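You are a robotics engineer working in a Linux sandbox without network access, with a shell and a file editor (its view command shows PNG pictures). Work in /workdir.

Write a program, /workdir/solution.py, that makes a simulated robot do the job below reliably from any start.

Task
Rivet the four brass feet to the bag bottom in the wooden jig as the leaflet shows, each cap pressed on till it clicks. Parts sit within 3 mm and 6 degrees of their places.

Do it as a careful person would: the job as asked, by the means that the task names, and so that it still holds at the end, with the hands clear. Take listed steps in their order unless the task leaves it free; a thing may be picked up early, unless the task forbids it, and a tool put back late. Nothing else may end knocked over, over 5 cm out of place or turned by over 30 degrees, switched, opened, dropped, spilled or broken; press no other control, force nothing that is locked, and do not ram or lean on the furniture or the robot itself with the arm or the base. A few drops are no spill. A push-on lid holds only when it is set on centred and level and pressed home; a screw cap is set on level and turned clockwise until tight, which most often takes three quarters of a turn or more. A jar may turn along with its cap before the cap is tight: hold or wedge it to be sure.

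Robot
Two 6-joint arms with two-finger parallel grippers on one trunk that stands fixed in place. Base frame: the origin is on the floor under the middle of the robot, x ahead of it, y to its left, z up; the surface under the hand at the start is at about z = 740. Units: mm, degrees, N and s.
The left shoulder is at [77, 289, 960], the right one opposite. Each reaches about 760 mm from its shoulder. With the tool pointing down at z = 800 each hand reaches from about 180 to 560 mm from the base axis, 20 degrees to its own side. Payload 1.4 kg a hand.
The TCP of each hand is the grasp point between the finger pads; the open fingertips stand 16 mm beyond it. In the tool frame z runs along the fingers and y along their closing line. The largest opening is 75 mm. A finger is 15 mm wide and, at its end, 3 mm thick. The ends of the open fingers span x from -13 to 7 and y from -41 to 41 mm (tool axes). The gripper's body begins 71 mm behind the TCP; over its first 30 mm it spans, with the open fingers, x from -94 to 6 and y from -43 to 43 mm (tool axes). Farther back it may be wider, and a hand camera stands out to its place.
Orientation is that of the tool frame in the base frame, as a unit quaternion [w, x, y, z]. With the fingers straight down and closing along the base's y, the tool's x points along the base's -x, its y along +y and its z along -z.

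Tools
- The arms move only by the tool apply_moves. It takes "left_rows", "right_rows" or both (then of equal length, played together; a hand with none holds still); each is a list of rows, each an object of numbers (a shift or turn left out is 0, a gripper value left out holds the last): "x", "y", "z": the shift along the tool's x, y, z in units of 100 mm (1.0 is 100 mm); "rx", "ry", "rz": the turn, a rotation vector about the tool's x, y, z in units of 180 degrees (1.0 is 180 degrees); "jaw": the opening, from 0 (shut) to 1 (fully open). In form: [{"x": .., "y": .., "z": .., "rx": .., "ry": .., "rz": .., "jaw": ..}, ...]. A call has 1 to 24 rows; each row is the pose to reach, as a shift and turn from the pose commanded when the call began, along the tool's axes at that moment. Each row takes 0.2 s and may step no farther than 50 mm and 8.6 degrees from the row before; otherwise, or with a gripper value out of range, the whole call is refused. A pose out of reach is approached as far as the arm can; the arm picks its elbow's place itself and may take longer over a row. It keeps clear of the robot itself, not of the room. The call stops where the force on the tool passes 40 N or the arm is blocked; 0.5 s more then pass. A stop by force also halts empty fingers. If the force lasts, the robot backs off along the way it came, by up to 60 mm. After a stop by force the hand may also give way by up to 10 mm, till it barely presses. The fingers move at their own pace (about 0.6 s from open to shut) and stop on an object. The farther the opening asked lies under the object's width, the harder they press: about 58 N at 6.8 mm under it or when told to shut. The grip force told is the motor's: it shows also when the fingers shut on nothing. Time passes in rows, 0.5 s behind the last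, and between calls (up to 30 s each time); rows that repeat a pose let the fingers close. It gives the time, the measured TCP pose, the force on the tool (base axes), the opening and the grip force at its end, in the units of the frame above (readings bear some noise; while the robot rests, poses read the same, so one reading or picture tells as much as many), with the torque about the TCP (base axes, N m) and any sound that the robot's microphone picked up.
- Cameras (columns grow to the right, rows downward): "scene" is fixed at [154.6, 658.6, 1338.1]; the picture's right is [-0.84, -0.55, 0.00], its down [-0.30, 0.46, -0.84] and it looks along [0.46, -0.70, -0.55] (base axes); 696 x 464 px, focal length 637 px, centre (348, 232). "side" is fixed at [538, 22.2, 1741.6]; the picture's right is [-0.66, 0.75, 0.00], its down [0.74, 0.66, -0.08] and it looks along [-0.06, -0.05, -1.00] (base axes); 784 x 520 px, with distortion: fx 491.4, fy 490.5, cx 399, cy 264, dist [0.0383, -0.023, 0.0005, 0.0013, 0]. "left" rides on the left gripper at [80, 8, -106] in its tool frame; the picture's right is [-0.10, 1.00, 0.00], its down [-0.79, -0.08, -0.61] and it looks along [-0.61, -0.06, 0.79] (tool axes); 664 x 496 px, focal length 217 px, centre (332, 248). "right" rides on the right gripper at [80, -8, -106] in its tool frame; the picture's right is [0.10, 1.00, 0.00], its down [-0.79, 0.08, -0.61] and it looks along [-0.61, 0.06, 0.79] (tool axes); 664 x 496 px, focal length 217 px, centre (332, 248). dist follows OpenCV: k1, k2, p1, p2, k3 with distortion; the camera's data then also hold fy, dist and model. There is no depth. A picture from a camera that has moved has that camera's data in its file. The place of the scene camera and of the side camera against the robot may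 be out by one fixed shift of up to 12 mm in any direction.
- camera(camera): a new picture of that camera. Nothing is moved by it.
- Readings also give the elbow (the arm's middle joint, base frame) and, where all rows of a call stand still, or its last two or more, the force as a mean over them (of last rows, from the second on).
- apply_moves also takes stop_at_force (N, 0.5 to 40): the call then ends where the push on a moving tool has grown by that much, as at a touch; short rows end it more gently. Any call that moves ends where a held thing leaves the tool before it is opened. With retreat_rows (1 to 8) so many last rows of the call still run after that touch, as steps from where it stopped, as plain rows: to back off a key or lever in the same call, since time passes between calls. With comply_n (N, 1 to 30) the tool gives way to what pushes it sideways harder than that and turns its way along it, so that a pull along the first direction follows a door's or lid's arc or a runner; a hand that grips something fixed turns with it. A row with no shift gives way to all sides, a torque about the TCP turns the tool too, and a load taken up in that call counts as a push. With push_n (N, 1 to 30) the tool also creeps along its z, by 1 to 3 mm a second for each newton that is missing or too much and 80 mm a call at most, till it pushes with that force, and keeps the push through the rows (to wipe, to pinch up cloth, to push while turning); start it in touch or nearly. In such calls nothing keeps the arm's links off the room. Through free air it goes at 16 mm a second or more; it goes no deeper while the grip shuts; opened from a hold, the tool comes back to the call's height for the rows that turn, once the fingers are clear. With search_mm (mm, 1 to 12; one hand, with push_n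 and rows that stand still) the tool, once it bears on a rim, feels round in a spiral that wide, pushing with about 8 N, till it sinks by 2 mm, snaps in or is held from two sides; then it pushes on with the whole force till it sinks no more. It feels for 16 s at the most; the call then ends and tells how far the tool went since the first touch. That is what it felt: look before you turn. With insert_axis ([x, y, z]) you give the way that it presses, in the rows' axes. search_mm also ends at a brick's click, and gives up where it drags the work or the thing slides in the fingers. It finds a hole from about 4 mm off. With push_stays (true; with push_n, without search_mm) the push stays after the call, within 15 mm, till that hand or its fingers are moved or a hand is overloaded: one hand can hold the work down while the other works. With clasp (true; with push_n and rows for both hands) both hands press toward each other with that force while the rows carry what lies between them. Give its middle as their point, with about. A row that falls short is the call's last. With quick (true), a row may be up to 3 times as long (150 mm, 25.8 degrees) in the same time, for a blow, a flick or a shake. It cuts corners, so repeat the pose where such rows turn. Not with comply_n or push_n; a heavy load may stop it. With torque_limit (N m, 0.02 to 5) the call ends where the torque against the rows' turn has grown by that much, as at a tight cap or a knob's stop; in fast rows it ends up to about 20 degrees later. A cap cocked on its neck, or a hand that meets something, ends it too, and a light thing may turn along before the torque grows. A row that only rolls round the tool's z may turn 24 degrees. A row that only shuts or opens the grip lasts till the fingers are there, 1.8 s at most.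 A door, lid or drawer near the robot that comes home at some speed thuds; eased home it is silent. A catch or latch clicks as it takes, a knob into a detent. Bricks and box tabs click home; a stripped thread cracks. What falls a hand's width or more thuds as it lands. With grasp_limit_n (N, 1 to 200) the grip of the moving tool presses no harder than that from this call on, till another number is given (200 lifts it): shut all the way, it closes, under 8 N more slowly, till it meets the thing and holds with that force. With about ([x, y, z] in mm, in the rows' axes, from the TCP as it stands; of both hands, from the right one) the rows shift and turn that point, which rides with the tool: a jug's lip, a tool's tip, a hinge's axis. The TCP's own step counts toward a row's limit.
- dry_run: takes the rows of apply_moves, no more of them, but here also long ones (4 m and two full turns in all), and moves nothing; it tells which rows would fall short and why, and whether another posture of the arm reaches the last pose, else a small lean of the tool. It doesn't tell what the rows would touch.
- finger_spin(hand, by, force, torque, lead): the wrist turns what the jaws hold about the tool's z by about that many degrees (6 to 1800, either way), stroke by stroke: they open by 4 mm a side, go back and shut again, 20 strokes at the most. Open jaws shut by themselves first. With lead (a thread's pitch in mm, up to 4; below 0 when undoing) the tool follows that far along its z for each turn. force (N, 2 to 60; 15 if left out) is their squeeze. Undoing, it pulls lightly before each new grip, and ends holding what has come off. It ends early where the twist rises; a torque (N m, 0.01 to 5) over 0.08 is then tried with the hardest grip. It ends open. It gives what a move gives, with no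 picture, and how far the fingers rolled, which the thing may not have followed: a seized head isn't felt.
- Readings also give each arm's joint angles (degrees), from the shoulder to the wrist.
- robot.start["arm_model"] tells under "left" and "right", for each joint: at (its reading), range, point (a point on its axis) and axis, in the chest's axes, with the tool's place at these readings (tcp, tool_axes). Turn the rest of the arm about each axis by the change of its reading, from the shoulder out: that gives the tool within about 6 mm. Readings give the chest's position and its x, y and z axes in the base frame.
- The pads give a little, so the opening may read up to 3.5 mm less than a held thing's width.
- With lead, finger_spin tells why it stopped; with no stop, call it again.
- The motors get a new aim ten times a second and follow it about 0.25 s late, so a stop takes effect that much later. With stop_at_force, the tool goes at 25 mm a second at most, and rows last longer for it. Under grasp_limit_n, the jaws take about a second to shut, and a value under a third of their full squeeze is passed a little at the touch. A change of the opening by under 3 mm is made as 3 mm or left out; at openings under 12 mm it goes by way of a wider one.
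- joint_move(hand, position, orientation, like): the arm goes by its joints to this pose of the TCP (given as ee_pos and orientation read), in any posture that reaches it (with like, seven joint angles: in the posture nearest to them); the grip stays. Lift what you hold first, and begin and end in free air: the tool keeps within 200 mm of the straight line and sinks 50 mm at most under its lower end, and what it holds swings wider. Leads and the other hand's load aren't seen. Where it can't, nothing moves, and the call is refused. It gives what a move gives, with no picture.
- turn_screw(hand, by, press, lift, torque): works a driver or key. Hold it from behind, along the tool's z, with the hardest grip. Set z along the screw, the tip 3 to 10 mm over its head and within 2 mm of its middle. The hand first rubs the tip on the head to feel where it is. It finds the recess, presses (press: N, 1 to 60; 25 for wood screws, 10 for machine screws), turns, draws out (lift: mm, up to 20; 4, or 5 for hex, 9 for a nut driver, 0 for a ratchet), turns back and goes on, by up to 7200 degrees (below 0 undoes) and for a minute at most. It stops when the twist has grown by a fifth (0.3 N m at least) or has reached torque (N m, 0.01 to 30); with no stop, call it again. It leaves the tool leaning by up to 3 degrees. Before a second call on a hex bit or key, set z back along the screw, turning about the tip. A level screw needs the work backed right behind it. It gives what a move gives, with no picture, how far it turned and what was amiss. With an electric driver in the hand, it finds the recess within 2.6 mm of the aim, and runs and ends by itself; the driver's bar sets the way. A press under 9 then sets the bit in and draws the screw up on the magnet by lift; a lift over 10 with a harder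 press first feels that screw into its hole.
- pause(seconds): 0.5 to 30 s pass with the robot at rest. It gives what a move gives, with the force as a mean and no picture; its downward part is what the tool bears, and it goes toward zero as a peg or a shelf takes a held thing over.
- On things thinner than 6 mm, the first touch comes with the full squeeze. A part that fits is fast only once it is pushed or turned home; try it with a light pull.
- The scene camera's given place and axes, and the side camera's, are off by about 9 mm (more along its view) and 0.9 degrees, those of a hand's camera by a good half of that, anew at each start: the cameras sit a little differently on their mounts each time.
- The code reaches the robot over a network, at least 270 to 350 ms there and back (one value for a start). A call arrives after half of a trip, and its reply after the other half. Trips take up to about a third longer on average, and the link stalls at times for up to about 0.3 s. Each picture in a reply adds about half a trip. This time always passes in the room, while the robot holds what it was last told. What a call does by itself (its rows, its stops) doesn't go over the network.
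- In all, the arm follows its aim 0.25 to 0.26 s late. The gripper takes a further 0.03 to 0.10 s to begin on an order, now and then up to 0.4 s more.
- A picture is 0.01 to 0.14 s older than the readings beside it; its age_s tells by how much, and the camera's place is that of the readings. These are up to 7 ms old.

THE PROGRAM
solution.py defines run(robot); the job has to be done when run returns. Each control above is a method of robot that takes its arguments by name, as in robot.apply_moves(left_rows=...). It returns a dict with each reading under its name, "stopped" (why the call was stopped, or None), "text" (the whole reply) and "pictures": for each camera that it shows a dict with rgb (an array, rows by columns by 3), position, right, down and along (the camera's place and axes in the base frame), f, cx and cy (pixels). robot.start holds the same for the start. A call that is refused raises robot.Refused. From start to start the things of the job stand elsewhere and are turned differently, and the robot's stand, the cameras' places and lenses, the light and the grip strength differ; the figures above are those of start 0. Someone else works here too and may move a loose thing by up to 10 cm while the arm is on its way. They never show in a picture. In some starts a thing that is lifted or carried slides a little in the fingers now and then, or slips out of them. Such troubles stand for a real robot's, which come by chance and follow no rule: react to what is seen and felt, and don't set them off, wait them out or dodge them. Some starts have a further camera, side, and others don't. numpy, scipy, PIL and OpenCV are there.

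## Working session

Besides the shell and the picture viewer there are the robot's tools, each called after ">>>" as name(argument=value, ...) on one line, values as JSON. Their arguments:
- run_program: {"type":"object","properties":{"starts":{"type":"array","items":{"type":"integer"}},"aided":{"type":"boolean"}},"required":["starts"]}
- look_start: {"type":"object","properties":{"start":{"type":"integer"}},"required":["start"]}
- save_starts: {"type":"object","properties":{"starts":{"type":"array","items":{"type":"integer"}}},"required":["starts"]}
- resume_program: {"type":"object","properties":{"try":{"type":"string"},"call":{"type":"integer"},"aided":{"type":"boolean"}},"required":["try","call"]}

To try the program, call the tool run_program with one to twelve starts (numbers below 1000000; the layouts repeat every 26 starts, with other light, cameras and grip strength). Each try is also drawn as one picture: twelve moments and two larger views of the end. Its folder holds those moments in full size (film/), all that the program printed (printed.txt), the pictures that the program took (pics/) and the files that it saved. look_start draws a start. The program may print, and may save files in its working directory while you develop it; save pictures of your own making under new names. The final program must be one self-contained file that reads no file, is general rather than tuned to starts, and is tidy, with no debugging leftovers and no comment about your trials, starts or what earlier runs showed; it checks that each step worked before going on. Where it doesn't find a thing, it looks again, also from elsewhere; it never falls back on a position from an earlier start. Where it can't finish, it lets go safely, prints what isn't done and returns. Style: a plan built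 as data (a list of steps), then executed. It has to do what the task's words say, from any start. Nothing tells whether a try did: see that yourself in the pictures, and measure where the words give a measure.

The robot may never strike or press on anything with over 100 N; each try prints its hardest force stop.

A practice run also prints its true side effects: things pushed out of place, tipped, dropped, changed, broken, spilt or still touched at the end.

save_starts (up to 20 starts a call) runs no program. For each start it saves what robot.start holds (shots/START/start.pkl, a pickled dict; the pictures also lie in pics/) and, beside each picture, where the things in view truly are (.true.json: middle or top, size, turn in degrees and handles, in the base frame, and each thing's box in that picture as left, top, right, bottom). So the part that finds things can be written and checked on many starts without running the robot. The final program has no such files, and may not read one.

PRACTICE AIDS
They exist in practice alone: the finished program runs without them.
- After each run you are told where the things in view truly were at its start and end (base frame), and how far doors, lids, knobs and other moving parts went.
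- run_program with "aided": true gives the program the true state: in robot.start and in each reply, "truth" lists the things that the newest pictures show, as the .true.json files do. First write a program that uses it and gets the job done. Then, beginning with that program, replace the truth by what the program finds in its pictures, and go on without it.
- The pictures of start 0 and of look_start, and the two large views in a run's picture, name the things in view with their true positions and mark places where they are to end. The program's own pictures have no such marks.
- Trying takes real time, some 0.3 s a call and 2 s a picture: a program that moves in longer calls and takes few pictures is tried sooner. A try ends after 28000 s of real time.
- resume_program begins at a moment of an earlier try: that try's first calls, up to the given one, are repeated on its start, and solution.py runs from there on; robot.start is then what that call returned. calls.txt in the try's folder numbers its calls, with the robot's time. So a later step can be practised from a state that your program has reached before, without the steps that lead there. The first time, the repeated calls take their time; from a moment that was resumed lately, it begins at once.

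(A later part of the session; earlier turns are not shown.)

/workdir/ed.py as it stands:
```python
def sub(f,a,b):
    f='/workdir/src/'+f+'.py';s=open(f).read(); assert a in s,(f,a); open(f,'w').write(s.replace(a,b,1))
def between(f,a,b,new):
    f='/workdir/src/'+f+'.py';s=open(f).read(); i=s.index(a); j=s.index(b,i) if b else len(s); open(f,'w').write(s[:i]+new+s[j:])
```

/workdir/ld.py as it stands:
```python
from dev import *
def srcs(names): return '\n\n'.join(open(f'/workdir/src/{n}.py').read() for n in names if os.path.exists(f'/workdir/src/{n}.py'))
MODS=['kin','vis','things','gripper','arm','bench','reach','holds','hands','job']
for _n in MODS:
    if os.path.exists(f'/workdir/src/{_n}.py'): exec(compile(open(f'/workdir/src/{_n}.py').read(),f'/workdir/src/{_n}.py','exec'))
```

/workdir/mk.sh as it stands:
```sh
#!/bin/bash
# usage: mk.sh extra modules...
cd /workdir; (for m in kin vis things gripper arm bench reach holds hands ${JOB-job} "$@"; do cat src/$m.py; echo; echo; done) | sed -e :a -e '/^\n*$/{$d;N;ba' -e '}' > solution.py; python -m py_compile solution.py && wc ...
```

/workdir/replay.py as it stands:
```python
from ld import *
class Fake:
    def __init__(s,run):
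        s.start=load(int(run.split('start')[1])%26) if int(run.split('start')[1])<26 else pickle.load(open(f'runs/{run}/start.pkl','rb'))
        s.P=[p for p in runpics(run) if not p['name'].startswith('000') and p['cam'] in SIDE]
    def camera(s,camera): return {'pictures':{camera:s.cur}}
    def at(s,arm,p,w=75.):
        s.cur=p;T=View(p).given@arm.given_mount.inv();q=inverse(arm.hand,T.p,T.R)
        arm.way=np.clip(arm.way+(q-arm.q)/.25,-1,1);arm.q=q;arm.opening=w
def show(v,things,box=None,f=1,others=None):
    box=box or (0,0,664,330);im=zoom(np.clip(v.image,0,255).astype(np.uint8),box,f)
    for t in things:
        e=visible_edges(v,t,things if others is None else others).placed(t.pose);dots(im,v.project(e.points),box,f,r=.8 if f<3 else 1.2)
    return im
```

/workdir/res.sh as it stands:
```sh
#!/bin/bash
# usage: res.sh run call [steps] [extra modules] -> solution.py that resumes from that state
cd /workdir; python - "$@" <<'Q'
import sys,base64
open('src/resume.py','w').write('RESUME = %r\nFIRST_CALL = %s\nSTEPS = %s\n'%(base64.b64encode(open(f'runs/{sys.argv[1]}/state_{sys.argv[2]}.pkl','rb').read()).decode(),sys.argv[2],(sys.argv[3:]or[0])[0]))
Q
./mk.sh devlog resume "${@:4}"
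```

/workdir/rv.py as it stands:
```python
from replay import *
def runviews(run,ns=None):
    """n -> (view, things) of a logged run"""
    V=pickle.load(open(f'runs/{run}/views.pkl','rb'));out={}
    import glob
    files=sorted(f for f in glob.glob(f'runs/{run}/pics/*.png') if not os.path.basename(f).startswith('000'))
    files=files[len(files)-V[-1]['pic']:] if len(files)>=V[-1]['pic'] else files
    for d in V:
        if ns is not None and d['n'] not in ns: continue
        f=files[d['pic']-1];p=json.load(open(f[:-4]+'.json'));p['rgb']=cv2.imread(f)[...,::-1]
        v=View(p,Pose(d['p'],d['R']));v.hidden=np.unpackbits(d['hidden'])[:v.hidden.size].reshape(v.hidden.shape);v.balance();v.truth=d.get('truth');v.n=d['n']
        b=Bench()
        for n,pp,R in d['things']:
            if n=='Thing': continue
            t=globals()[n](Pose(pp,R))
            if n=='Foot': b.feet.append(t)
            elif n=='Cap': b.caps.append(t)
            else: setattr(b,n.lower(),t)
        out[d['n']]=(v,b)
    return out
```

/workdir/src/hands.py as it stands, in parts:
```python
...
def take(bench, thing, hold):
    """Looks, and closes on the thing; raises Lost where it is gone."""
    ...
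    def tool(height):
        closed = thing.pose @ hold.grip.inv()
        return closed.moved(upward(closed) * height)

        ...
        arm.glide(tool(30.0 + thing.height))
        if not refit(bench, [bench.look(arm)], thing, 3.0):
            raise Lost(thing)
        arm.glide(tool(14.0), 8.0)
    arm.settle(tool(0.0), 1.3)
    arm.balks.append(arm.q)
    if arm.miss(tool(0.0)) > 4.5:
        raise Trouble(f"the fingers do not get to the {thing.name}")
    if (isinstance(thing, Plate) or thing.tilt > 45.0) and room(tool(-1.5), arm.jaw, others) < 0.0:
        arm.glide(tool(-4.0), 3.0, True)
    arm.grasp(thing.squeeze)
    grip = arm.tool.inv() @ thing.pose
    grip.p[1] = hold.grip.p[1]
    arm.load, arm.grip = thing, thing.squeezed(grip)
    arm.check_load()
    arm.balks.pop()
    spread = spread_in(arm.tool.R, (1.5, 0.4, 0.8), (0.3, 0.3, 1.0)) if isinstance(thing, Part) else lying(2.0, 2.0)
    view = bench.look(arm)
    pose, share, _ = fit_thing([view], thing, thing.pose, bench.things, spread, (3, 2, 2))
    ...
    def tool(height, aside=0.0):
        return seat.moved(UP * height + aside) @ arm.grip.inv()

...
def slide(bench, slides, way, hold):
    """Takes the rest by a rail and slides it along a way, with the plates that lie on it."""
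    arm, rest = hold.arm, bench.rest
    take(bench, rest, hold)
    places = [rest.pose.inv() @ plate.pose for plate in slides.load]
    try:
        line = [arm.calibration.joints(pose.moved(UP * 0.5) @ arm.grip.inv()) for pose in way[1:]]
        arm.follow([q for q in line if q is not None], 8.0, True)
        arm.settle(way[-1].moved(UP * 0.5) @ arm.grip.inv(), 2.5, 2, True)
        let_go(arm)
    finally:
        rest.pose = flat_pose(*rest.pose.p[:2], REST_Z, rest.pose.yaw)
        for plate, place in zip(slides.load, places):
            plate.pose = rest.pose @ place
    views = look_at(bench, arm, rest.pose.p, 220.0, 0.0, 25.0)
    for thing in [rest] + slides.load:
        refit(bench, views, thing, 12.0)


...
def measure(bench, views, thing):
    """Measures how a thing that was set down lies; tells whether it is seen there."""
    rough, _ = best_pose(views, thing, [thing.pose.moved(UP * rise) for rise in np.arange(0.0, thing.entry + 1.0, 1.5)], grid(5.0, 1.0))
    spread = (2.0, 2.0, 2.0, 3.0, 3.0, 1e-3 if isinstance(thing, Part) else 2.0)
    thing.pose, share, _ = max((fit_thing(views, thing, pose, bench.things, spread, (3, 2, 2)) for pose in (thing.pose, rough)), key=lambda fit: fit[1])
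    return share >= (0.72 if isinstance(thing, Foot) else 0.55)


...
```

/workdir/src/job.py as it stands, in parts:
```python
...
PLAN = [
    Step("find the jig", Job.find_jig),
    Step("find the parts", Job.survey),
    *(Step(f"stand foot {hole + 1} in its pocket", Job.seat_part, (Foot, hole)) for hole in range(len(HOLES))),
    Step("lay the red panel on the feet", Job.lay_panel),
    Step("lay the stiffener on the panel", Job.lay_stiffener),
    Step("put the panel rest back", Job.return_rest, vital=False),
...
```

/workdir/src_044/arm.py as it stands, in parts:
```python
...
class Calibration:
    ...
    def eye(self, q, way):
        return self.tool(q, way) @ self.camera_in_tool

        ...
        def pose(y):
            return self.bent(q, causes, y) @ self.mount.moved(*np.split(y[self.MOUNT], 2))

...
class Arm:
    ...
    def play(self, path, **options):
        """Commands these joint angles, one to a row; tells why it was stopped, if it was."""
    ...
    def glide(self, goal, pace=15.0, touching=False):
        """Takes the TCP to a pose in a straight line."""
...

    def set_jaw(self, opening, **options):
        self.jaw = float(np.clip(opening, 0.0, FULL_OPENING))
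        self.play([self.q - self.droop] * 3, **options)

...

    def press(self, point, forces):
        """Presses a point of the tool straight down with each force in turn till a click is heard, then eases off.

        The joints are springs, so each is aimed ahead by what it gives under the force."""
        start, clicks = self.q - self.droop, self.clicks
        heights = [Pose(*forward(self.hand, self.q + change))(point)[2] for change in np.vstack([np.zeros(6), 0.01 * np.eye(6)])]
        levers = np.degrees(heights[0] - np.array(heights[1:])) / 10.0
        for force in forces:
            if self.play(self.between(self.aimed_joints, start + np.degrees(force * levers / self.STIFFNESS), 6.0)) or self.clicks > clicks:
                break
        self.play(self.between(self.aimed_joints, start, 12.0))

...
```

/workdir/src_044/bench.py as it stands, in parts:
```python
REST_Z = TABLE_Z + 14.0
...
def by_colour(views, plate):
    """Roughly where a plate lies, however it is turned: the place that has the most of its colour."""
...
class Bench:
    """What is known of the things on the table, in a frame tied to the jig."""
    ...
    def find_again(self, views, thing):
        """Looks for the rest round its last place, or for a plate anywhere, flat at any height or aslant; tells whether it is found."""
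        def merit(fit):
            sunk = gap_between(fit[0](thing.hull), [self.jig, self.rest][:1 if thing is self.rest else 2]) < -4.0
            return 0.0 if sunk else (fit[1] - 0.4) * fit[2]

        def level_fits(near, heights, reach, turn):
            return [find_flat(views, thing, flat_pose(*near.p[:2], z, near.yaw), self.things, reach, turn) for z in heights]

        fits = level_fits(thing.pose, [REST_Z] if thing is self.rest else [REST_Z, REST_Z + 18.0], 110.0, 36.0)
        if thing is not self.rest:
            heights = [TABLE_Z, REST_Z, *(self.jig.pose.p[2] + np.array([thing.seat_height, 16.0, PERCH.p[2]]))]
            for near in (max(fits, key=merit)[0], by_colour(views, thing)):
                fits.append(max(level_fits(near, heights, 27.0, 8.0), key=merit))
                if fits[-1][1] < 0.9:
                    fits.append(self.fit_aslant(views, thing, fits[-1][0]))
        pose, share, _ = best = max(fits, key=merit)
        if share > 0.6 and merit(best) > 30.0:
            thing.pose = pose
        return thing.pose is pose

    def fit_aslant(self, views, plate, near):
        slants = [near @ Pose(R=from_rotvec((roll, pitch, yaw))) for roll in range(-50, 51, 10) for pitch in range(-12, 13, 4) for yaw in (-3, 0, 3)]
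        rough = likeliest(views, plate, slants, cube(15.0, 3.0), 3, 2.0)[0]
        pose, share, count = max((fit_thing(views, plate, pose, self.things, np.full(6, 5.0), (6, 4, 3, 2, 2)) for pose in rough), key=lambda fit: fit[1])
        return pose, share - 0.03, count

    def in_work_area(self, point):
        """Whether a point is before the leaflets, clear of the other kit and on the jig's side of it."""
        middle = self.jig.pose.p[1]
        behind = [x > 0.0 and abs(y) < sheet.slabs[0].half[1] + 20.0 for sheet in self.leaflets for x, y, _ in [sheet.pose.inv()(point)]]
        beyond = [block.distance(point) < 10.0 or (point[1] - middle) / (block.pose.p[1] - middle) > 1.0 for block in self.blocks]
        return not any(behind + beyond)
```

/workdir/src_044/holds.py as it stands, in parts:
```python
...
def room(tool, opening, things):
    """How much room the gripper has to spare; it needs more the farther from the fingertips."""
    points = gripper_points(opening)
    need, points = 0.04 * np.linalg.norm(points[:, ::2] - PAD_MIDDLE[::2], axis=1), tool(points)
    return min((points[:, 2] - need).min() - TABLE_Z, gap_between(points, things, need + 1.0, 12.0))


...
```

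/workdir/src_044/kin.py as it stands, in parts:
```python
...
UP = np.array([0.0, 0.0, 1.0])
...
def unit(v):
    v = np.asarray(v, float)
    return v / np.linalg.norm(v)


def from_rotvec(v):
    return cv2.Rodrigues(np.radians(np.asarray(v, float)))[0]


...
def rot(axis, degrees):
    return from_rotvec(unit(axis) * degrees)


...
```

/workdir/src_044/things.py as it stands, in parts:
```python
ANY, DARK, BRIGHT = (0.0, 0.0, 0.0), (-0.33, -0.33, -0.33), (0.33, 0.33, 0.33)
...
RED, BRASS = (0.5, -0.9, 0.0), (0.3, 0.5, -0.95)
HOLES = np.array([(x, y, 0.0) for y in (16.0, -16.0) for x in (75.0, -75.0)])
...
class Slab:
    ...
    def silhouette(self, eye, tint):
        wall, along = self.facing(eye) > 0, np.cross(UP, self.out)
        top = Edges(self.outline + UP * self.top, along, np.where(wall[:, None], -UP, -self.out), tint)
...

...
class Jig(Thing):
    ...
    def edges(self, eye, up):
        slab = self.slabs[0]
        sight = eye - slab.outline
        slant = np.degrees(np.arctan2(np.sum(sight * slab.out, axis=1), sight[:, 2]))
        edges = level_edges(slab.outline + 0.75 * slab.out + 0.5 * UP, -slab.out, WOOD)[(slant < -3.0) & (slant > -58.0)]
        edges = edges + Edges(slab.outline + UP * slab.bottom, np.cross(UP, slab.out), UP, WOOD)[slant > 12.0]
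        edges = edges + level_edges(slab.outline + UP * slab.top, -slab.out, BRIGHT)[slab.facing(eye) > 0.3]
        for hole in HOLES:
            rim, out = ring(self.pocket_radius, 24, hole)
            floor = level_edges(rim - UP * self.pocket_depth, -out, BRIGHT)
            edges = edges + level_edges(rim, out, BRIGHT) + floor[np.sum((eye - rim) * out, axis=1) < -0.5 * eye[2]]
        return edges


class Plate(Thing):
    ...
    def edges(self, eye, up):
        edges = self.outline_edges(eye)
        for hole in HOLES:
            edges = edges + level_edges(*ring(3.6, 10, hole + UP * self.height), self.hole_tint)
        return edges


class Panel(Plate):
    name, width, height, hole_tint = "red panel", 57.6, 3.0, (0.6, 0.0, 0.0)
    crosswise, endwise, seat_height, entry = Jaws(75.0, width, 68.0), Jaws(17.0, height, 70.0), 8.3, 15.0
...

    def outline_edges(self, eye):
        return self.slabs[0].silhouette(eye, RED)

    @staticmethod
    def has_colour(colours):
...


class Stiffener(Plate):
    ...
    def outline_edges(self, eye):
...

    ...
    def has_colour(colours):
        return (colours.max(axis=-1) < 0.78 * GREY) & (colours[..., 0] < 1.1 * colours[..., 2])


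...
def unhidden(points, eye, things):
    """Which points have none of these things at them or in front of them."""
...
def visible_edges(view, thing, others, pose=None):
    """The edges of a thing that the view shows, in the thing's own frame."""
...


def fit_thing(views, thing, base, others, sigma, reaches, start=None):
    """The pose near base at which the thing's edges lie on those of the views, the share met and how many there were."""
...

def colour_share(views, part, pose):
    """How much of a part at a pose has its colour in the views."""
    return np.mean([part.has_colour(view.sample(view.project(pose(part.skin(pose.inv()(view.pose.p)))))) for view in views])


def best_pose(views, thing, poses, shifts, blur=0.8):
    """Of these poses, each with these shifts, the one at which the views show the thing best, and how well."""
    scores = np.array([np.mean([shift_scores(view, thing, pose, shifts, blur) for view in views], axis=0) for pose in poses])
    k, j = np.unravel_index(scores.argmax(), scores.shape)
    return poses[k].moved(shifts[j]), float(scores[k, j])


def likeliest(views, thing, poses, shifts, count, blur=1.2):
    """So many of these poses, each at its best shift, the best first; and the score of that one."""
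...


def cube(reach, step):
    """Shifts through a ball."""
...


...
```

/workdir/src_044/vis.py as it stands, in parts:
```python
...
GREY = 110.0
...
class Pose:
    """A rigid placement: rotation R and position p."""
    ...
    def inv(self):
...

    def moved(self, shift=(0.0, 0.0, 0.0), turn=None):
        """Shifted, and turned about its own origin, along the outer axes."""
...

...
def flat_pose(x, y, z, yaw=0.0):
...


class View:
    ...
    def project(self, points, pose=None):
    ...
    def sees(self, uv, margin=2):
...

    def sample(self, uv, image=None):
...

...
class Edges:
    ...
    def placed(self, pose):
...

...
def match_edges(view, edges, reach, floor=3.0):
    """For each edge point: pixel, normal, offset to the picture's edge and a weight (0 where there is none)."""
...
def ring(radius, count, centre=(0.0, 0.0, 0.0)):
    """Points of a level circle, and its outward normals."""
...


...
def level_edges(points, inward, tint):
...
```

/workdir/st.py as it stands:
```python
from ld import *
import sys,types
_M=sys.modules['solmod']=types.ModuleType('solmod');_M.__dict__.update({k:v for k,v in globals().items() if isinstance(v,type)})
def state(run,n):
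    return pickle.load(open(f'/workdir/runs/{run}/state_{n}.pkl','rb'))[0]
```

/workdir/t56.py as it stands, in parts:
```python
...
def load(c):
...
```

```bash
cd /workdir; echo > src/resume.py; cat > /tmp/e.py <<'EOF'
import sys; sys.path.insert(0,'/workdir')
from ed import *
sub('things','''            edges = edges + level_edges(*ring(3.6, 10, hole + UP * self.height), self.hole_tint)
        return edges
''','''            edges = edges + level_edges(*ring(3.6, 10, hole + UP * self.height), self.hole_tint)
        return edges

    def skin(self, eye):
        return np.array([(x, y, self.height * (eye[2] > 0.0)) for x in range(-60, 61, 12) for y in (-17.0, 0.0, 17.0)])
''')
between('things','def colour_share(','def best_pose(','''def colour_share(views, thing, pose, others=()):
    """How much of what the views show of a thing at a pose has its colour."""
    hits = []
    for view in views:
        points = pose(thing.skin(pose.inv()(view.pose.p)))
        uv = view.project(points)
        shown = view.sees(uv) & unhidden(points, view.pose.p, [other for other in others if other is not thing])
        hits += list(thing.has_colour(view.sample(uv))[shown])
    return np.mean(hits) if hits else 0.0


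''')
EOF
python /tmp/e.py; sed -n '/^def colour_share/,/^def best_pose/p' src/things.py | tail -5; grep -n colour_share src/*.py | cut -c1-150
cat > t81.py <<'EOF'
from rv import *
import sys,glob
for run in sys.argv[1:]:
    V=pickle.load(open(f'runs/{run}/views.pkl','rb'))
    R=runviews(run,[d['n'] for d in V[20::3]]);out={'panel':[],'stiffener':[]}
    for n,(v,b) in R.items():
        for k in out:
            t=getattr(b,k)
            if t is None: continue
            pts=t.pose(t.skin(t.pose.inv()(v.pose.p)));uv=v.project(pts)
            if (v.sees(uv)&unhidden(pts,v.pose.p,[o for o in b.things if o is not t])).sum()>=8 and np.linalg.norm(v.pose.p-t.pose.p)<300:
                out[k].append((round(float(colour_share([v],t,t.pose,b.things)),2),n))
    print(run,{k:(len(x),[y for y in sorted(x)[:4] if y[0]<0.9]) for k,x in out.items()})
EOF
OMP_NUM_THREADS=1 python t81.py $(ls runs | grep "^04[45]")
```

```text
        hits += list(thing.has_colour(view.sample(uv))[shown])
    return np.mean(hits) if hits else 0.0


def best_pose(views, thing, poses, shifts, blur=0.8):
src/bench.py:249:            return 0.06 * blanks + 0.05 * far + 0.05 * sunk + 0.6 * max(0.8 - colour_share(chosen, part, pose), 0.0)
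src/things.py:317:def colour_share(views, thing, pose, others=()):
044_start53 {'panel': (14, []), 'stiffener': (23, [(0.61, 100)])}
044_start54 {'panel': (11, []), 'stiffener': (20, [(0.39, 251)])}
044_start55 {'panel': (16, []), 'stiffener': (23, [])}
044_start56 {'panel': (13, []), 'stiffener': (23, [])}
044_start57 {'panel': (17, []), 'stiffener': (22, [(0.76, 279), (0.84, 285), (0.85, 308)])}
044_start58 {'panel': (10, [(0.88, 184)]), 'stiffener': (19, [(0.41, 295), (0.6, 288)])}
044_start59 {'panel': (10, []), 'stiffener': (26, [(0.88, 227)])}
044_start60 {'panel': (24, []), 'stiffener': (25, [(0.7, 419), (0.89, 288)])}
044_start61 {'panel': (13, []), 'stiffener': (23, [(0.67, 192), (0.67, 332)])}
044_start64 {'panel': (15, []), 'stiffener': (21, [(0.61, 133), (0.76, 68), (0.82, 239)])}
044_start65 {'panel': (9, []), 'stiffener': (25, [])}
044_start66 {'panel': (12, [(0.36, 384)]), 'stiffener': (21, [(0.16, 279)])}
045_start104 {'panel': (11, []), 'stiffener': (24, [(0.25, 237), (0.75, 319)])}
045_start105 {'panel': (10, []), 'stiffener': (18, [(0.61, 322)])}
045_start106 {'panel': (12, []), 'stiffener': (19, [(0.3, 250)])}
045_start107 {'panel': (18, []), 'stiffener': (23, [])}
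045_start108 {'panel': (13, []), 'stiffener': (21, [])}
045_start109 {'panel': (13, []), 'stiffener': (25, [])}
045_start110 {'panel': (10, []), 'stiffener': (19, [(0.89, 320)])}
045_start111 {'panel': (10, []), 'stiffener': (25, [])}
045_start112 {'panel': (12, []), 'stiffener': (21, [(0.77, 263), (0.86, 319)])}
045_start113 {'panel': (11, []), 'stiffener': (19, [(0.73, 301)])}
045_start114 {'panel': (9, []), 'stiffener': (21, [(0.83, 303)])}
045_start118 {'panel': (23, [(0.33, 164)]), 'stiffener': (43, [(0.0, 311), (0.0, 324), (0.0, 338), (0.0, 352)])}
```

```bash
cd /workdir; cat > t82.py <<'EOF'
from rv import *
for run,n in [('044_start54',251),('044_start58',295),('044_start66',279),('045_start104',237),('045_start106',250),('044_start53',100),('045_start105',322),('044_start61',332),('044_start64',133),('045_start118',311)]:
    v,b=runviews(run,[n])[n];t=b.stiffener
    pts=t.pose(t.skin(t.pose.inv()(v.pose.p)));uv=v.project(pts)
    c=v.sample(uv)[v.sees(uv)&unhidden(pts,v.pose.p,[o for o in b.things if o is not t])]
    print(run,n,len(c),'max/GREY',np.percentile(c.max(1)/GREY,[10,50,90]).round(2),'R/B',np.percentile(c[:,0]/c[:,2],[10,50,90]).round(2))
EOF
OMP_NUM_THREADS=1 python t82.py
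```

```text
044_start54 251 33 max/GREY [0.74 0.79 0.85] R/B [0.91 0.93 0.94]
044_start58 295 29 max/GREY [0.72 0.79 0.85] R/B [0.91 0.93 0.95]
044_start66 279 31 max/GREY [0.77 0.82 0.88] R/B [0.92 0.93 0.94]
045_start104 237 8 max/GREY [0.73 0.79 0.81] R/B [0.93 0.94 0.95]
045_start106 250 33 max/GREY [0.74 0.79 0.84] R/B [0.92 0.93 0.95]
044_start53 100 33 max/GREY [0.72 0.77 0.83] R/B [0.93 0.94 0.95]
045_start105 322 28 max/GREY [0.73 0.77 0.82] R/B [0.91 0.92 0.94]
044_start61 332 24 max/GREY [0.58 0.64 2.02] R/B [0.93 0.97 1.01]
044_start64 133 33 max/GREY [0.72 0.76 0.85] R/B [0.94 0.95 1.02]
045_start118 311 9 max/GREY [1.47 1.58 1.61] R/B [2.11 2.28 2.33]
```

```bash
cd /workdir; cat > /tmp/e.py <<'EOF'
import sys; sys.path.insert(0,'/workdir')
from ed import *
sub('things','''        return (colours.max(axis=-1) < 0.78 * GREY) & (colours[..., 0] < 1.1 * colours[..., 2])''',
'''        return np.clip((0.95 - colours.max(axis=-1) / GREY) / 0.25, 0.0, 1.0) * (colours[..., 0] < 1.1 * colours[..., 2])''')
sub('things','''def best_pose(views''','''def wrong_colour(views, thing, pose, others):
    """Whether a plate's outline at a pose is filled with something else."""
    return isinstance(thing, Plate) and colour_share(views, thing, pose, others) < 0.45


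def best_pose(views''')
sub('bench','''            return 0.0 if sunk else (fit[1] - 0.4) * fit[2]''','''            return 0.0 if sunk or wrong_colour(views, thing, fit[0], self.things) else (fit[1] - 0.4) * fit[2]''')
sub('hands','''    return share >= (0.72 if isinstance(thing, Foot) else 0.55)''','''    return share >= (0.72 if isinstance(thing, Foot) else 0.55) and not wrong_colour(views, thing, thing.pose, bench.things)''')
sub('hands','''    take(bench, rest, hold)
    places = [rest.pose.inv() @ plate.pose for plate in slides.load]
''','''    places = [rest.pose.inv() @ plate.pose for plate in slides.load]
    take(bench, rest, hold)
''')
EOF
python /tmp/e.py; cat > t83.py <<'EOF'
from rv import *
import time
np.set_printoptions(precision=2,suppress=True,linewidth=200)
R=runviews('045_start118',[303,305,307,309]);views=[v for v,b in R.values()];b=R[307][1]
t=time.time();print(b.stiffener.pose.p, 'colour',by_colour(views,b.stiffener).p,by_colour(views,b.stiffener).yaw)
f=Bench.fit_aslant
def g(s,v,p,n):
    r=f(s,v,p,n);print('aslant from',n.p,n.yaw,'->',r[0].p,r[0].R[:,2],r[1:],colour_share(v,p,r[0],s.things));return r
Bench.fit_aslant=g
print(b.find_again(views,b.stiffener),b.stiffener.pose.p,b.stiffener.pose.R[:,2],b.stiffener.tilt,time.time()-t)
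ims=[]
for v in views:
    im=cv2.resize(np.clip(v.image[:330,:560]*1.4,0,255).astype(np.uint8),None,fx=1.2,fy=1.2)
    for p in v.project(visible_edges(v,b.stiffener,b.things).placed(b.stiffener.pose).points): cv2.circle(im,(int(p[0]*1.2),int(p[1]*1.2)),1,(0,255,0),-1)
    ims.append(im[...,::-1])
cv2.imwrite('v/m.png',np.vstack([np.hstack(ims[:2]),np.hstack(ims[2:])]))
EOF
OMP_NUM_THREADS=1 python t83.py
```

```text
[528.68 -39.96 795.  ] colour [574. -86. 761.] -96.00000000000001
aslant from [510.86  -0.83 740.  ] 92.66425254247775 -> [498.39  -4.02 732.94] [0.65 0.06 0.76] (0.8552459016393442, 61) 0.0
aslant from [571.1 -91.6 740. ] -98.39788368634117 -> [569.27 -90.55 761.75] [ 0.65 -0.1   0.76] (0.5257103064066853, 718) 0.96850395
False [528.68 -39.96 795.  ] [0.   0.01 1.  ] 0.4262976552549885 28.213603019714355
```

```bash
cd /workdir; cat > t84.py <<'EOF'
from rv import *
np.set_printoptions(precision=2,suppress=True,linewidth=200)
R=runviews('045_start118',[303,305,307,309]);views=[v for v,b in R.values()];b=R[307][1];s=b.stiffener
r=b.fit_aslant(views,s,flat_pose(571.1,-91.6,750,-98.4));s.pose=r[0];print(r[0].p,r[0].R[:,2],r[1:])
ims=[]
for v in views:
    e=visible_edges(v,s,b.things).placed(s.pose);uv,nm,off,w=match_edges(v,e,2);ok=(w>0)&(abs(off)<1)
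    print(len(e),ok.mean(),s.pose.inv()(v.pose.p))
    c=np.clip(np.rint(np.median(uv,axis=0)).astype(int)-(110,75),0,None)
    im=cv2.resize(np.clip(v.image[c[1]:c[1]+150,c[0]:c[0]+220]*1.6,0,255).astype(np.uint8),None,fx=2.5,fy=2.5,interpolation=cv2.INTER_CUBIC)
    for p,o in zip((uv-c+0.5)*2.5,ok): cv2.circle(im,(int(p[0]),int(p[1])),1,(0,255,0) if o else (255,255,0),-1)
    ims.append(im[...,::-1])
cv2.imwrite('v/m.png',np.vstack([np.hstack(ims[:2]),np.hstack(ims[2:])]))
EOF
OMP_NUM_THREADS=1 python t84.py
```

```text
[567.45 -87.98 757.63] [ 0.49 -0.06  0.87] (0.6662025316455696, 711)
194 0.7783505154639175 [  78.   -263.51  120.43]
194 0.6649484536082474 [ -38.52 -235.5    55.04]
130 0.6384615384615384 [  85.12 -130.68  116.39]
193 0.6839378238341969 [  76.97 -217.56   38.06]
```

View /workdir/v/m.png

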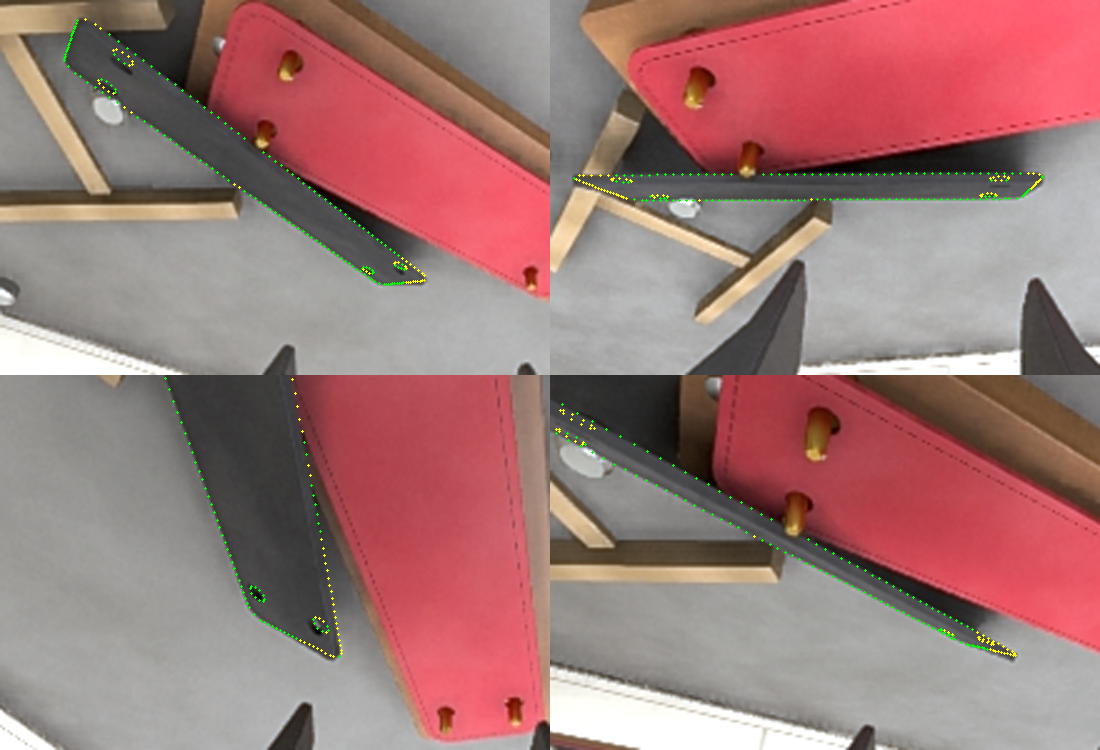

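```bash
cd /workdir; cat > /tmp/e.py <<'EOF'
import sys; sys.path.insert(0,'/workdir')
from ed import *
sub('things','edges = self.outline_edges(eye)','edges = self.outline_edges(eye, up)')
sub('things','''    def outline_edges(self, eye):
        return self.slabs[0].silhouette(eye, RED)''','''    def outline_edges(self, eye, up):
        return self.slabs[0].silhouette(eye, RED)''')
sub('things','''    def outline_edges(self, eye):
        slab = self.slabs[0]
        top, facing = slab.outline + UP * self.height, slab.facing(eye)
''','''    def outline_edges(self, eye, up):
        slab = self.slabs[0]
        if up[2] < 0.98:
            return slab.silhouette(eye, DARK)
        top, facing = slab.outline + UP * self.height, slab.facing(eye)
''')
EOF
python /tmp/e.py; OMP_NUM_THREADS=1 python t83.py; OMP_NUM_THREADS=1 python t84.py
```

```text
[528.68 -39.96 795.  ] colour [574. -86. 761.] -96.00000000000001
aslant from [510.86  -0.83 740.  ] 92.66425254247775 -> [505.48 -11.14 751.58] [0.01 0.   1.  ] (0.7734188034188034, 351) 0.0
aslant from [571.1 -91.6 740. ] -98.39788368634117 -> [567.95 -84.99 756.74] [ 0.47 -0.05  0.88] (0.5310098176718092, 713) 0.9921875
False [528.68 -39.96 795.  ] [0.   0.01 1.  ] 0.4262976552549885 37.33182168006897
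[568.45 -87.85 759.08] [ 0.56 -0.07  0.83] (0.661340782122905, 716)
196 0.7040816326530612 [  81.38 -271.2    97.6 ]
196 0.5969387755102041 [ -35.66 -239.42   34.91]
129 0.813953488372093 [  87.13 -138.4   103.88]
195 0.6923076923076923 [  79.58 -219.01   19.06]
```

```bash
cd /workdir; cat > t85.py <<'EOF'
from rv import *
import time
np.set_printoptions(precision=2,suppress=True,linewidth=200)
R=runviews('045_start118',[303,305,307,309]);views=[v for v,b in R.values()];b=R[307][1];s=b.stiffener
p0=b.fit_aslant(views,s,flat_pose(571.1,-91.6,750,-98.4))[0]
rng=np.random.default_rng(0);F=[];t=time.time()
for k in range(40):
    p=p0@Pose(rng.normal(size=3)*(3,2,2),from_rotvec(rng.normal(size=3)*(6,1,1)))
    F.append(fit_thing(views,s,p,b.things,np.full(6,5.0),(4,3,2,2)))
print(time.time()-t)
F.sort(key=lambda f:-f[1])
for f in F[:12:2]+F[12::6]: print(f[0].p,f[0].R[:,2],round(f[0].yaw,1),round(f[1],2),f[2],f[0](s.hull)[:,2].min().round(1))
s.pose=F[0][0];ims=[]
for v in views:
    e=visible_edges(v,s,b.things).placed(s.pose);uv,nm,off,w=match_edges(v,e,2);ok=(w>0)&(abs(off)<1)
    c=np.clip(np.rint(np.median(uv,axis=0)).astype(int)-(110,75),0,None)
    im=cv2.resize(np.clip(v.image[c[1]:c[1]+150,c[0]:c[0]+220]*1.6,0,255).astype(np.uint8),None,fx=2.2,fy=2.2,interpolation=cv2.INTER_CUBIC)
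    for p,o in zip((uv-c+0.5)*2.2,ok): cv2.circle(im,(int(p[0]),int(p[1])),1,(0,255,0) if o else (255,255,0),-1)
    ims.append(im[...,::-1])
cv2.imwrite('v/m.png',np.vstack([np.hstack(ims[:2]),np.hstack(ims[2:])]))
EOF
OMP_NUM_THREADS=1 python t85.py
```

```text
4.0360705852508545
[568.44 -87.85 759.13] [ 0.56 -0.07  0.83] -102.5 0.7 717 739.8
[568.44 -87.85 759.11] [ 0.56 -0.07  0.83] -102.5 0.69 716 739.8
[568.43 -87.84 759.09] [ 0.56 -0.07  0.83] -102.6 0.69 716 739.8
[568.44 -87.84 759.11] [ 0.56 -0.07  0.83] -102.5 0.69 716 739.8
[568.45 -87.84 759.1 ] [ 0.56 -0.07  0.83] -102.5 0.69 716 739.8
[568.42 -87.83 759.15] [ 0.56 -0.07  0.83] -102.5 0.69 717 739.9
[568.44 -87.81 759.11] [ 0.56 -0.07  0.83] -102.5 0.69 716 739.8
[568.41 -87.82 759.14] [ 0.56 -0.07  0.83] -102.6 0.69 716 739.8
[568.43 -87.86 759.08] [ 0.56 -0.07  0.83] -102.5 0.69 714 739.8
[568.14 -88.66 759.43] [ 0.56 -0.07  0.82] -102.5 0.63 716 740.2
[568.99 -87.81 760.55] [ 0.61 -0.08  0.79] -102.5 0.5 688 740.0
```

```bash
cd /workdir; cat > /tmp/e.py <<'EOF'
import sys; sys.path.insert(0,'/workdir')
from ed import *
between('bench','    def fit_aslant(','    def in_work_area','''    def fit_aslant(self, views, plate, near):
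        """The best fit of a plate that leans on something near a level pose."""
        near = near.moved(UP * max(REST_Z - near.p[2], 0.0))
        slants = [near @ Pose(R=from_rotvec((roll, pitch, yaw))) for roll in range(-50, 51, 10) for pitch in range(-12, 13, 4) for yaw in (-3, 0, 3)]
        starts = likeliest(views, plate, slants, cube(15.0, 3.0), 5, 2.0)[0]
        for reaches in ((6, 4, 3, 2, 2), (4, 3, 2, 2), (4, 3, 2, 2)):
            pose, share, count = max((fit_thing(views, plate, start, self.things, np.full(6, 5.0), reaches) for start in starts), key=lambda fit: fit[1])
            starts = [pose @ Pose(UP * rise, rot([1, 0, 0], roll)) for roll in (-8.0, -4.0, 0.0, 4.0, 8.0) for rise in (-3.0, 0.0, 3.0)]
        return pose, share - 0.03, count

''')
sub('bench','''                if fits[-1][1] < 0.9:
''','''                if fits[-1][1] < 0.9 and merit(fits[-1]) > 0.0 or near is coloured:
''')
sub('bench','''            for near in (max(fits, key=merit)[0], by_colour(views, thing)):
                fits.append(max(level_fits(near, heights, 27.0, 8.0), key=merit))
                if fits[-1][1] < 0.9 and merit(fits[-1]) > 0.0 or near is coloured:
''','''            for near in (max(fits, key=merit)[0], by_colour(views, thing)):
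                fits.append(max(level_fits(near, heights, 27.0, 8.0), key=merit))
                if fits[-1][1] < 0.9:
''')
sub('things','''        for hole in HOLES:
            edges = edges + level_edges(*ring(3.6, 10, hole + UP * self.height), self.hole_tint)
''','''        for hole in HOLES + UP * self.height:
            if unit(eye - hole)[2] > 0.25:
                edges = edges + level_edges(*ring(3.6, 10, hole), self.hole_tint)
''')
EOF
python /tmp/e.py; OMP_NUM_THREADS=1 python t83.py
```

```text
[528.68 -39.96 795.  ] colour [574. -86. 761.] -96.00000000000001
aslant from [510.86  -0.83 740.  ] 92.66425254247775 -> [522.94 -12.93 760.9 ] [-0.08  0.04  1.  ] (0.6998245614035088, 285) 0.0
aslant from [571.1 -91.6 740. ] -98.39788368634117 -> [568.48 -87.89 758.96] [ 0.56 -0.07  0.83] (0.6838364779874213, 636) 1.0
True [568.48 -87.89 758.96] [ 0.56 -0.07  0.83] 34.20286534138217 43.23935127258301
```

```bash
cd /workdir; cat > /tmp/e.py <<'EOF'
import sys; sys.path.insert(0,'/workdir')
from ed import *
sub('bench','if share > 0.6 and merit(best) > 30.0:','if share > 0.55 and merit(best) > 30.0:')
sub('hands','''    if (isinstance(thing, Plate) or thing.tilt > 45.0) and room(tool(-1.5), arm.jaw, others) < 0.0:
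        arm.glide(tool(-4.0), 3.0, True)
''','''    if isinstance(thing, Plate) or thing.tilt > 45.0:
        if room(tool(-1.5), arm.jaw, others) < 0.0:
            arm.glide(tool(-4.0), 3.0, True)
        elif arm.tool.p[2] > tool(1.0).p[2]:
            arm.glide(tool(-1.5), 3.0, True)
''')
between('arm','    def set_jaw(','    def press(','''    def set_jaw(self, opening):
        self.jaw = opening
        self.play([self.q - self.droop] * 3)

    def grasp(self, squeeze):
        """Shuts the fingers and waits till they bear."""
        self.jaw, standing = 0.0, [self.q - self.droop] * 3
        for _ in range(3):
            self.play(standing, grasp_limit_n=squeeze)
            if self.reply[f"{self.hand}_grip_force"] > 0.5 * squeeze:
                break

''')
EOF
python /tmp/e.py; grep -n "set_jaw" src/*.py | cut -c1-120; cp runs/045_start118/state_309.pkl /tmp/state_309.pkl; cat > t86.py <<'EOF'
from st import *
import sys
j,k=pickle.load(open('/tmp/state_309.pkl','rb'));print(k,PLAN[k].goal)
k=[s.goal for s in PLAN].index('lay the stiffener on the panel')
j.bench.stiffener.pose=flat_pose(528.7,-40,795,-85)
for c in list(globals().values()):
    if isinstance(c,type) and getattr(sys.modules['solmod'],c.__name__,None) is c and c.__module__==Pose.__module__ and c is not Pose: c.__module__='solmod'
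Pose.__module__='solmod'
pickle.dump((j,k),open('runs/045_start118/state_309.pkl','wb'))
EOF
python t86.py; ./res.sh 045_start118 309 2
```

```text
src/arm.py:248:    def set_jaw(self, opening):
src/hands.py:118:    arm.set_jaw(opening)
8 put the panel rest back
2360 solution.py
```

>>> resume_program(try="045_start118", call=309, aided=true)

```text
start 118: the program ran to its end; ended at 895 s after 93 calls; force stops 0; side effects: none; picture: runs/046_start118/film.png
truly, at the start (base frame, mm): red bottom panel middle [618.0, -2.0, 755.0], turned -93.0 degrees; bottom stiffener middle [705.0, -7.0, 756.0], turned -93.0 degrees; brass bag foot middle [422.0, 46.0, 754.0], turned 69.0 degrees; brass bag foot middle [338.0, 19.0, 754.0], turned 164.0 degrees; brass bag foot middle [434.0, -9.0, 754.0], turned 118.0 degrees; brass bag foot middle [394.0, 170.0, 754.0], turned 134.0 degrees; rivet cap middle [556.0, -155.0, 746.0], turned -70.0 degrees; rivet cap middle [742.0, -208.0, 746.0], turned -155.0 degrees; rivet cap middle [527.0, -211.0, 746.0], turned 168.0 degrees; rivet cap middle [422.0, -319.0, 746.0], turned -33.0 degrees; cord lock spring middle [510.0, 393.0, 755.0], turned -90.0 degrees; black cord lock plunger middle [510.0, 337.0, 763.0], turned -90.0 degrees; cord lock spring middle [570.0, 393.0, 755.0], turned -90.0 degrees; teal cord lock plunger middle [570.0, 337.0, 763.0], turned -90.0 degrees; spring block middle [570.0, 365.0, 746.0], turned -90.0 degrees; cord lock spring middle [630.0, 393.0, 755.0], turned -90.0 degrees
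truly, at the end (base frame, mm): red bottom panel middle [509.0, -19.0, 765.0], turned -90.0 degrees; bottom stiffener middle [509.0, -20.0, 769.0], turned -90.0 degrees; brass bag foot middle [493.0, 56.0, 764.0], turned 73.0 degrees; brass bag foot middle [526.0, -95.0, 764.0], turned 136.0 degrees; brass bag foot middle [493.0, -95.0, 764.0], turned 106.0 degrees; brass bag foot middle [525.0, 56.0, 764.0], turned 123.0 degrees; rivet cap middle [572.0, -156.0, 746.0], turned -59.0 degrees; rivet cap middle [742.0, -208.0, 746.0], turned -155.0 degrees; rivet cap middle [527.0, -211.0, 746.0], turned 168.0 degrees; rivet cap middle [422.0, -319.0, 746.0], turned -33.0 degrees; black cord lock plunger middle [510.0, 337.0, 763.0], turned -90.0 degrees; cord lock spring middle [510.0, 393.0, 755.0], turned -90.0 degrees; teal cord lock plunger middle [570.0, 337.0, 763.0], turned -90.0 degrees; spring block middle [570.0, 365.0, 746.0], turned -90.0 degrees; cord lock spring middle [570.0, 393.0, 755.0], turned -90.0 degrees; red cord lock plunger middle [630.0, 337.0, 763.0], turned -90.0 degrees
lay the stiffener on the panel: the stiffener is not where it was
All four feet are riveted.
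calls 402 cpu 55
```

```bash
cd /workdir; grep "==\|RECOVER\|TAKE\|SLIDE\|CONFIRMED\|PUT" runs/046_start118/log.txt | cut -c1-170; grep -h TRUTH runs/046_start118/log.txt | tail -1 | grep -o "('[a-z ]*rest'[^)]*)"
```

```text
== lay the stiffener on the panel #309
 TAKE right stiffener at [529. -40. 795.] cost 3.0 lean-20 roll0 yaw-85 grip [-0.2  0.  17.2] q [ 21.  54.  70.  46.  72. 110.]
 RECOVER #321 Lost('the stiffener is not where it was')
 TAKE left stiffener at [568. -88. 759.] cost 10.2 lean-12 roll-32 yaw72 grip [26.8 -1.5 36.5] q [ 30.  55.  82.   7.  85. 107.]
 PUT stiffener at [ 584.  -152.9  768.2]
 TAKE right stiffener at [ 585. -156.  754.] cost 4.4 lean20 roll-0 yaw38 grip [20.9  0.  10.1] q [ 17.  62.  59.  37.  85. -16.]
 PUT stiffener at [519.1 -29.1 767.2]
 CONFIRMED stiffener [-1.42  0.35  0.17] tilt 0.8
== put the panel rest back #386
 SLIDE to [0. 0. 0. 0. 0. 0.]
  TAKE right rest at [ 608. -186.  754.] cost 3.2 lean30 roll-0 yaw-54 grip [-40.8  45.   31.6] q [ 23.  53.  79.  39. 120.  79.]
== take the hands clear #400
('anel rest', [665.0, -8.0, 747.0], -94.0, 0)
```

```bash
cd /workdir; echo > src/resume.py; ./mk.sh devlog
```

```text
2355 solution.py
```

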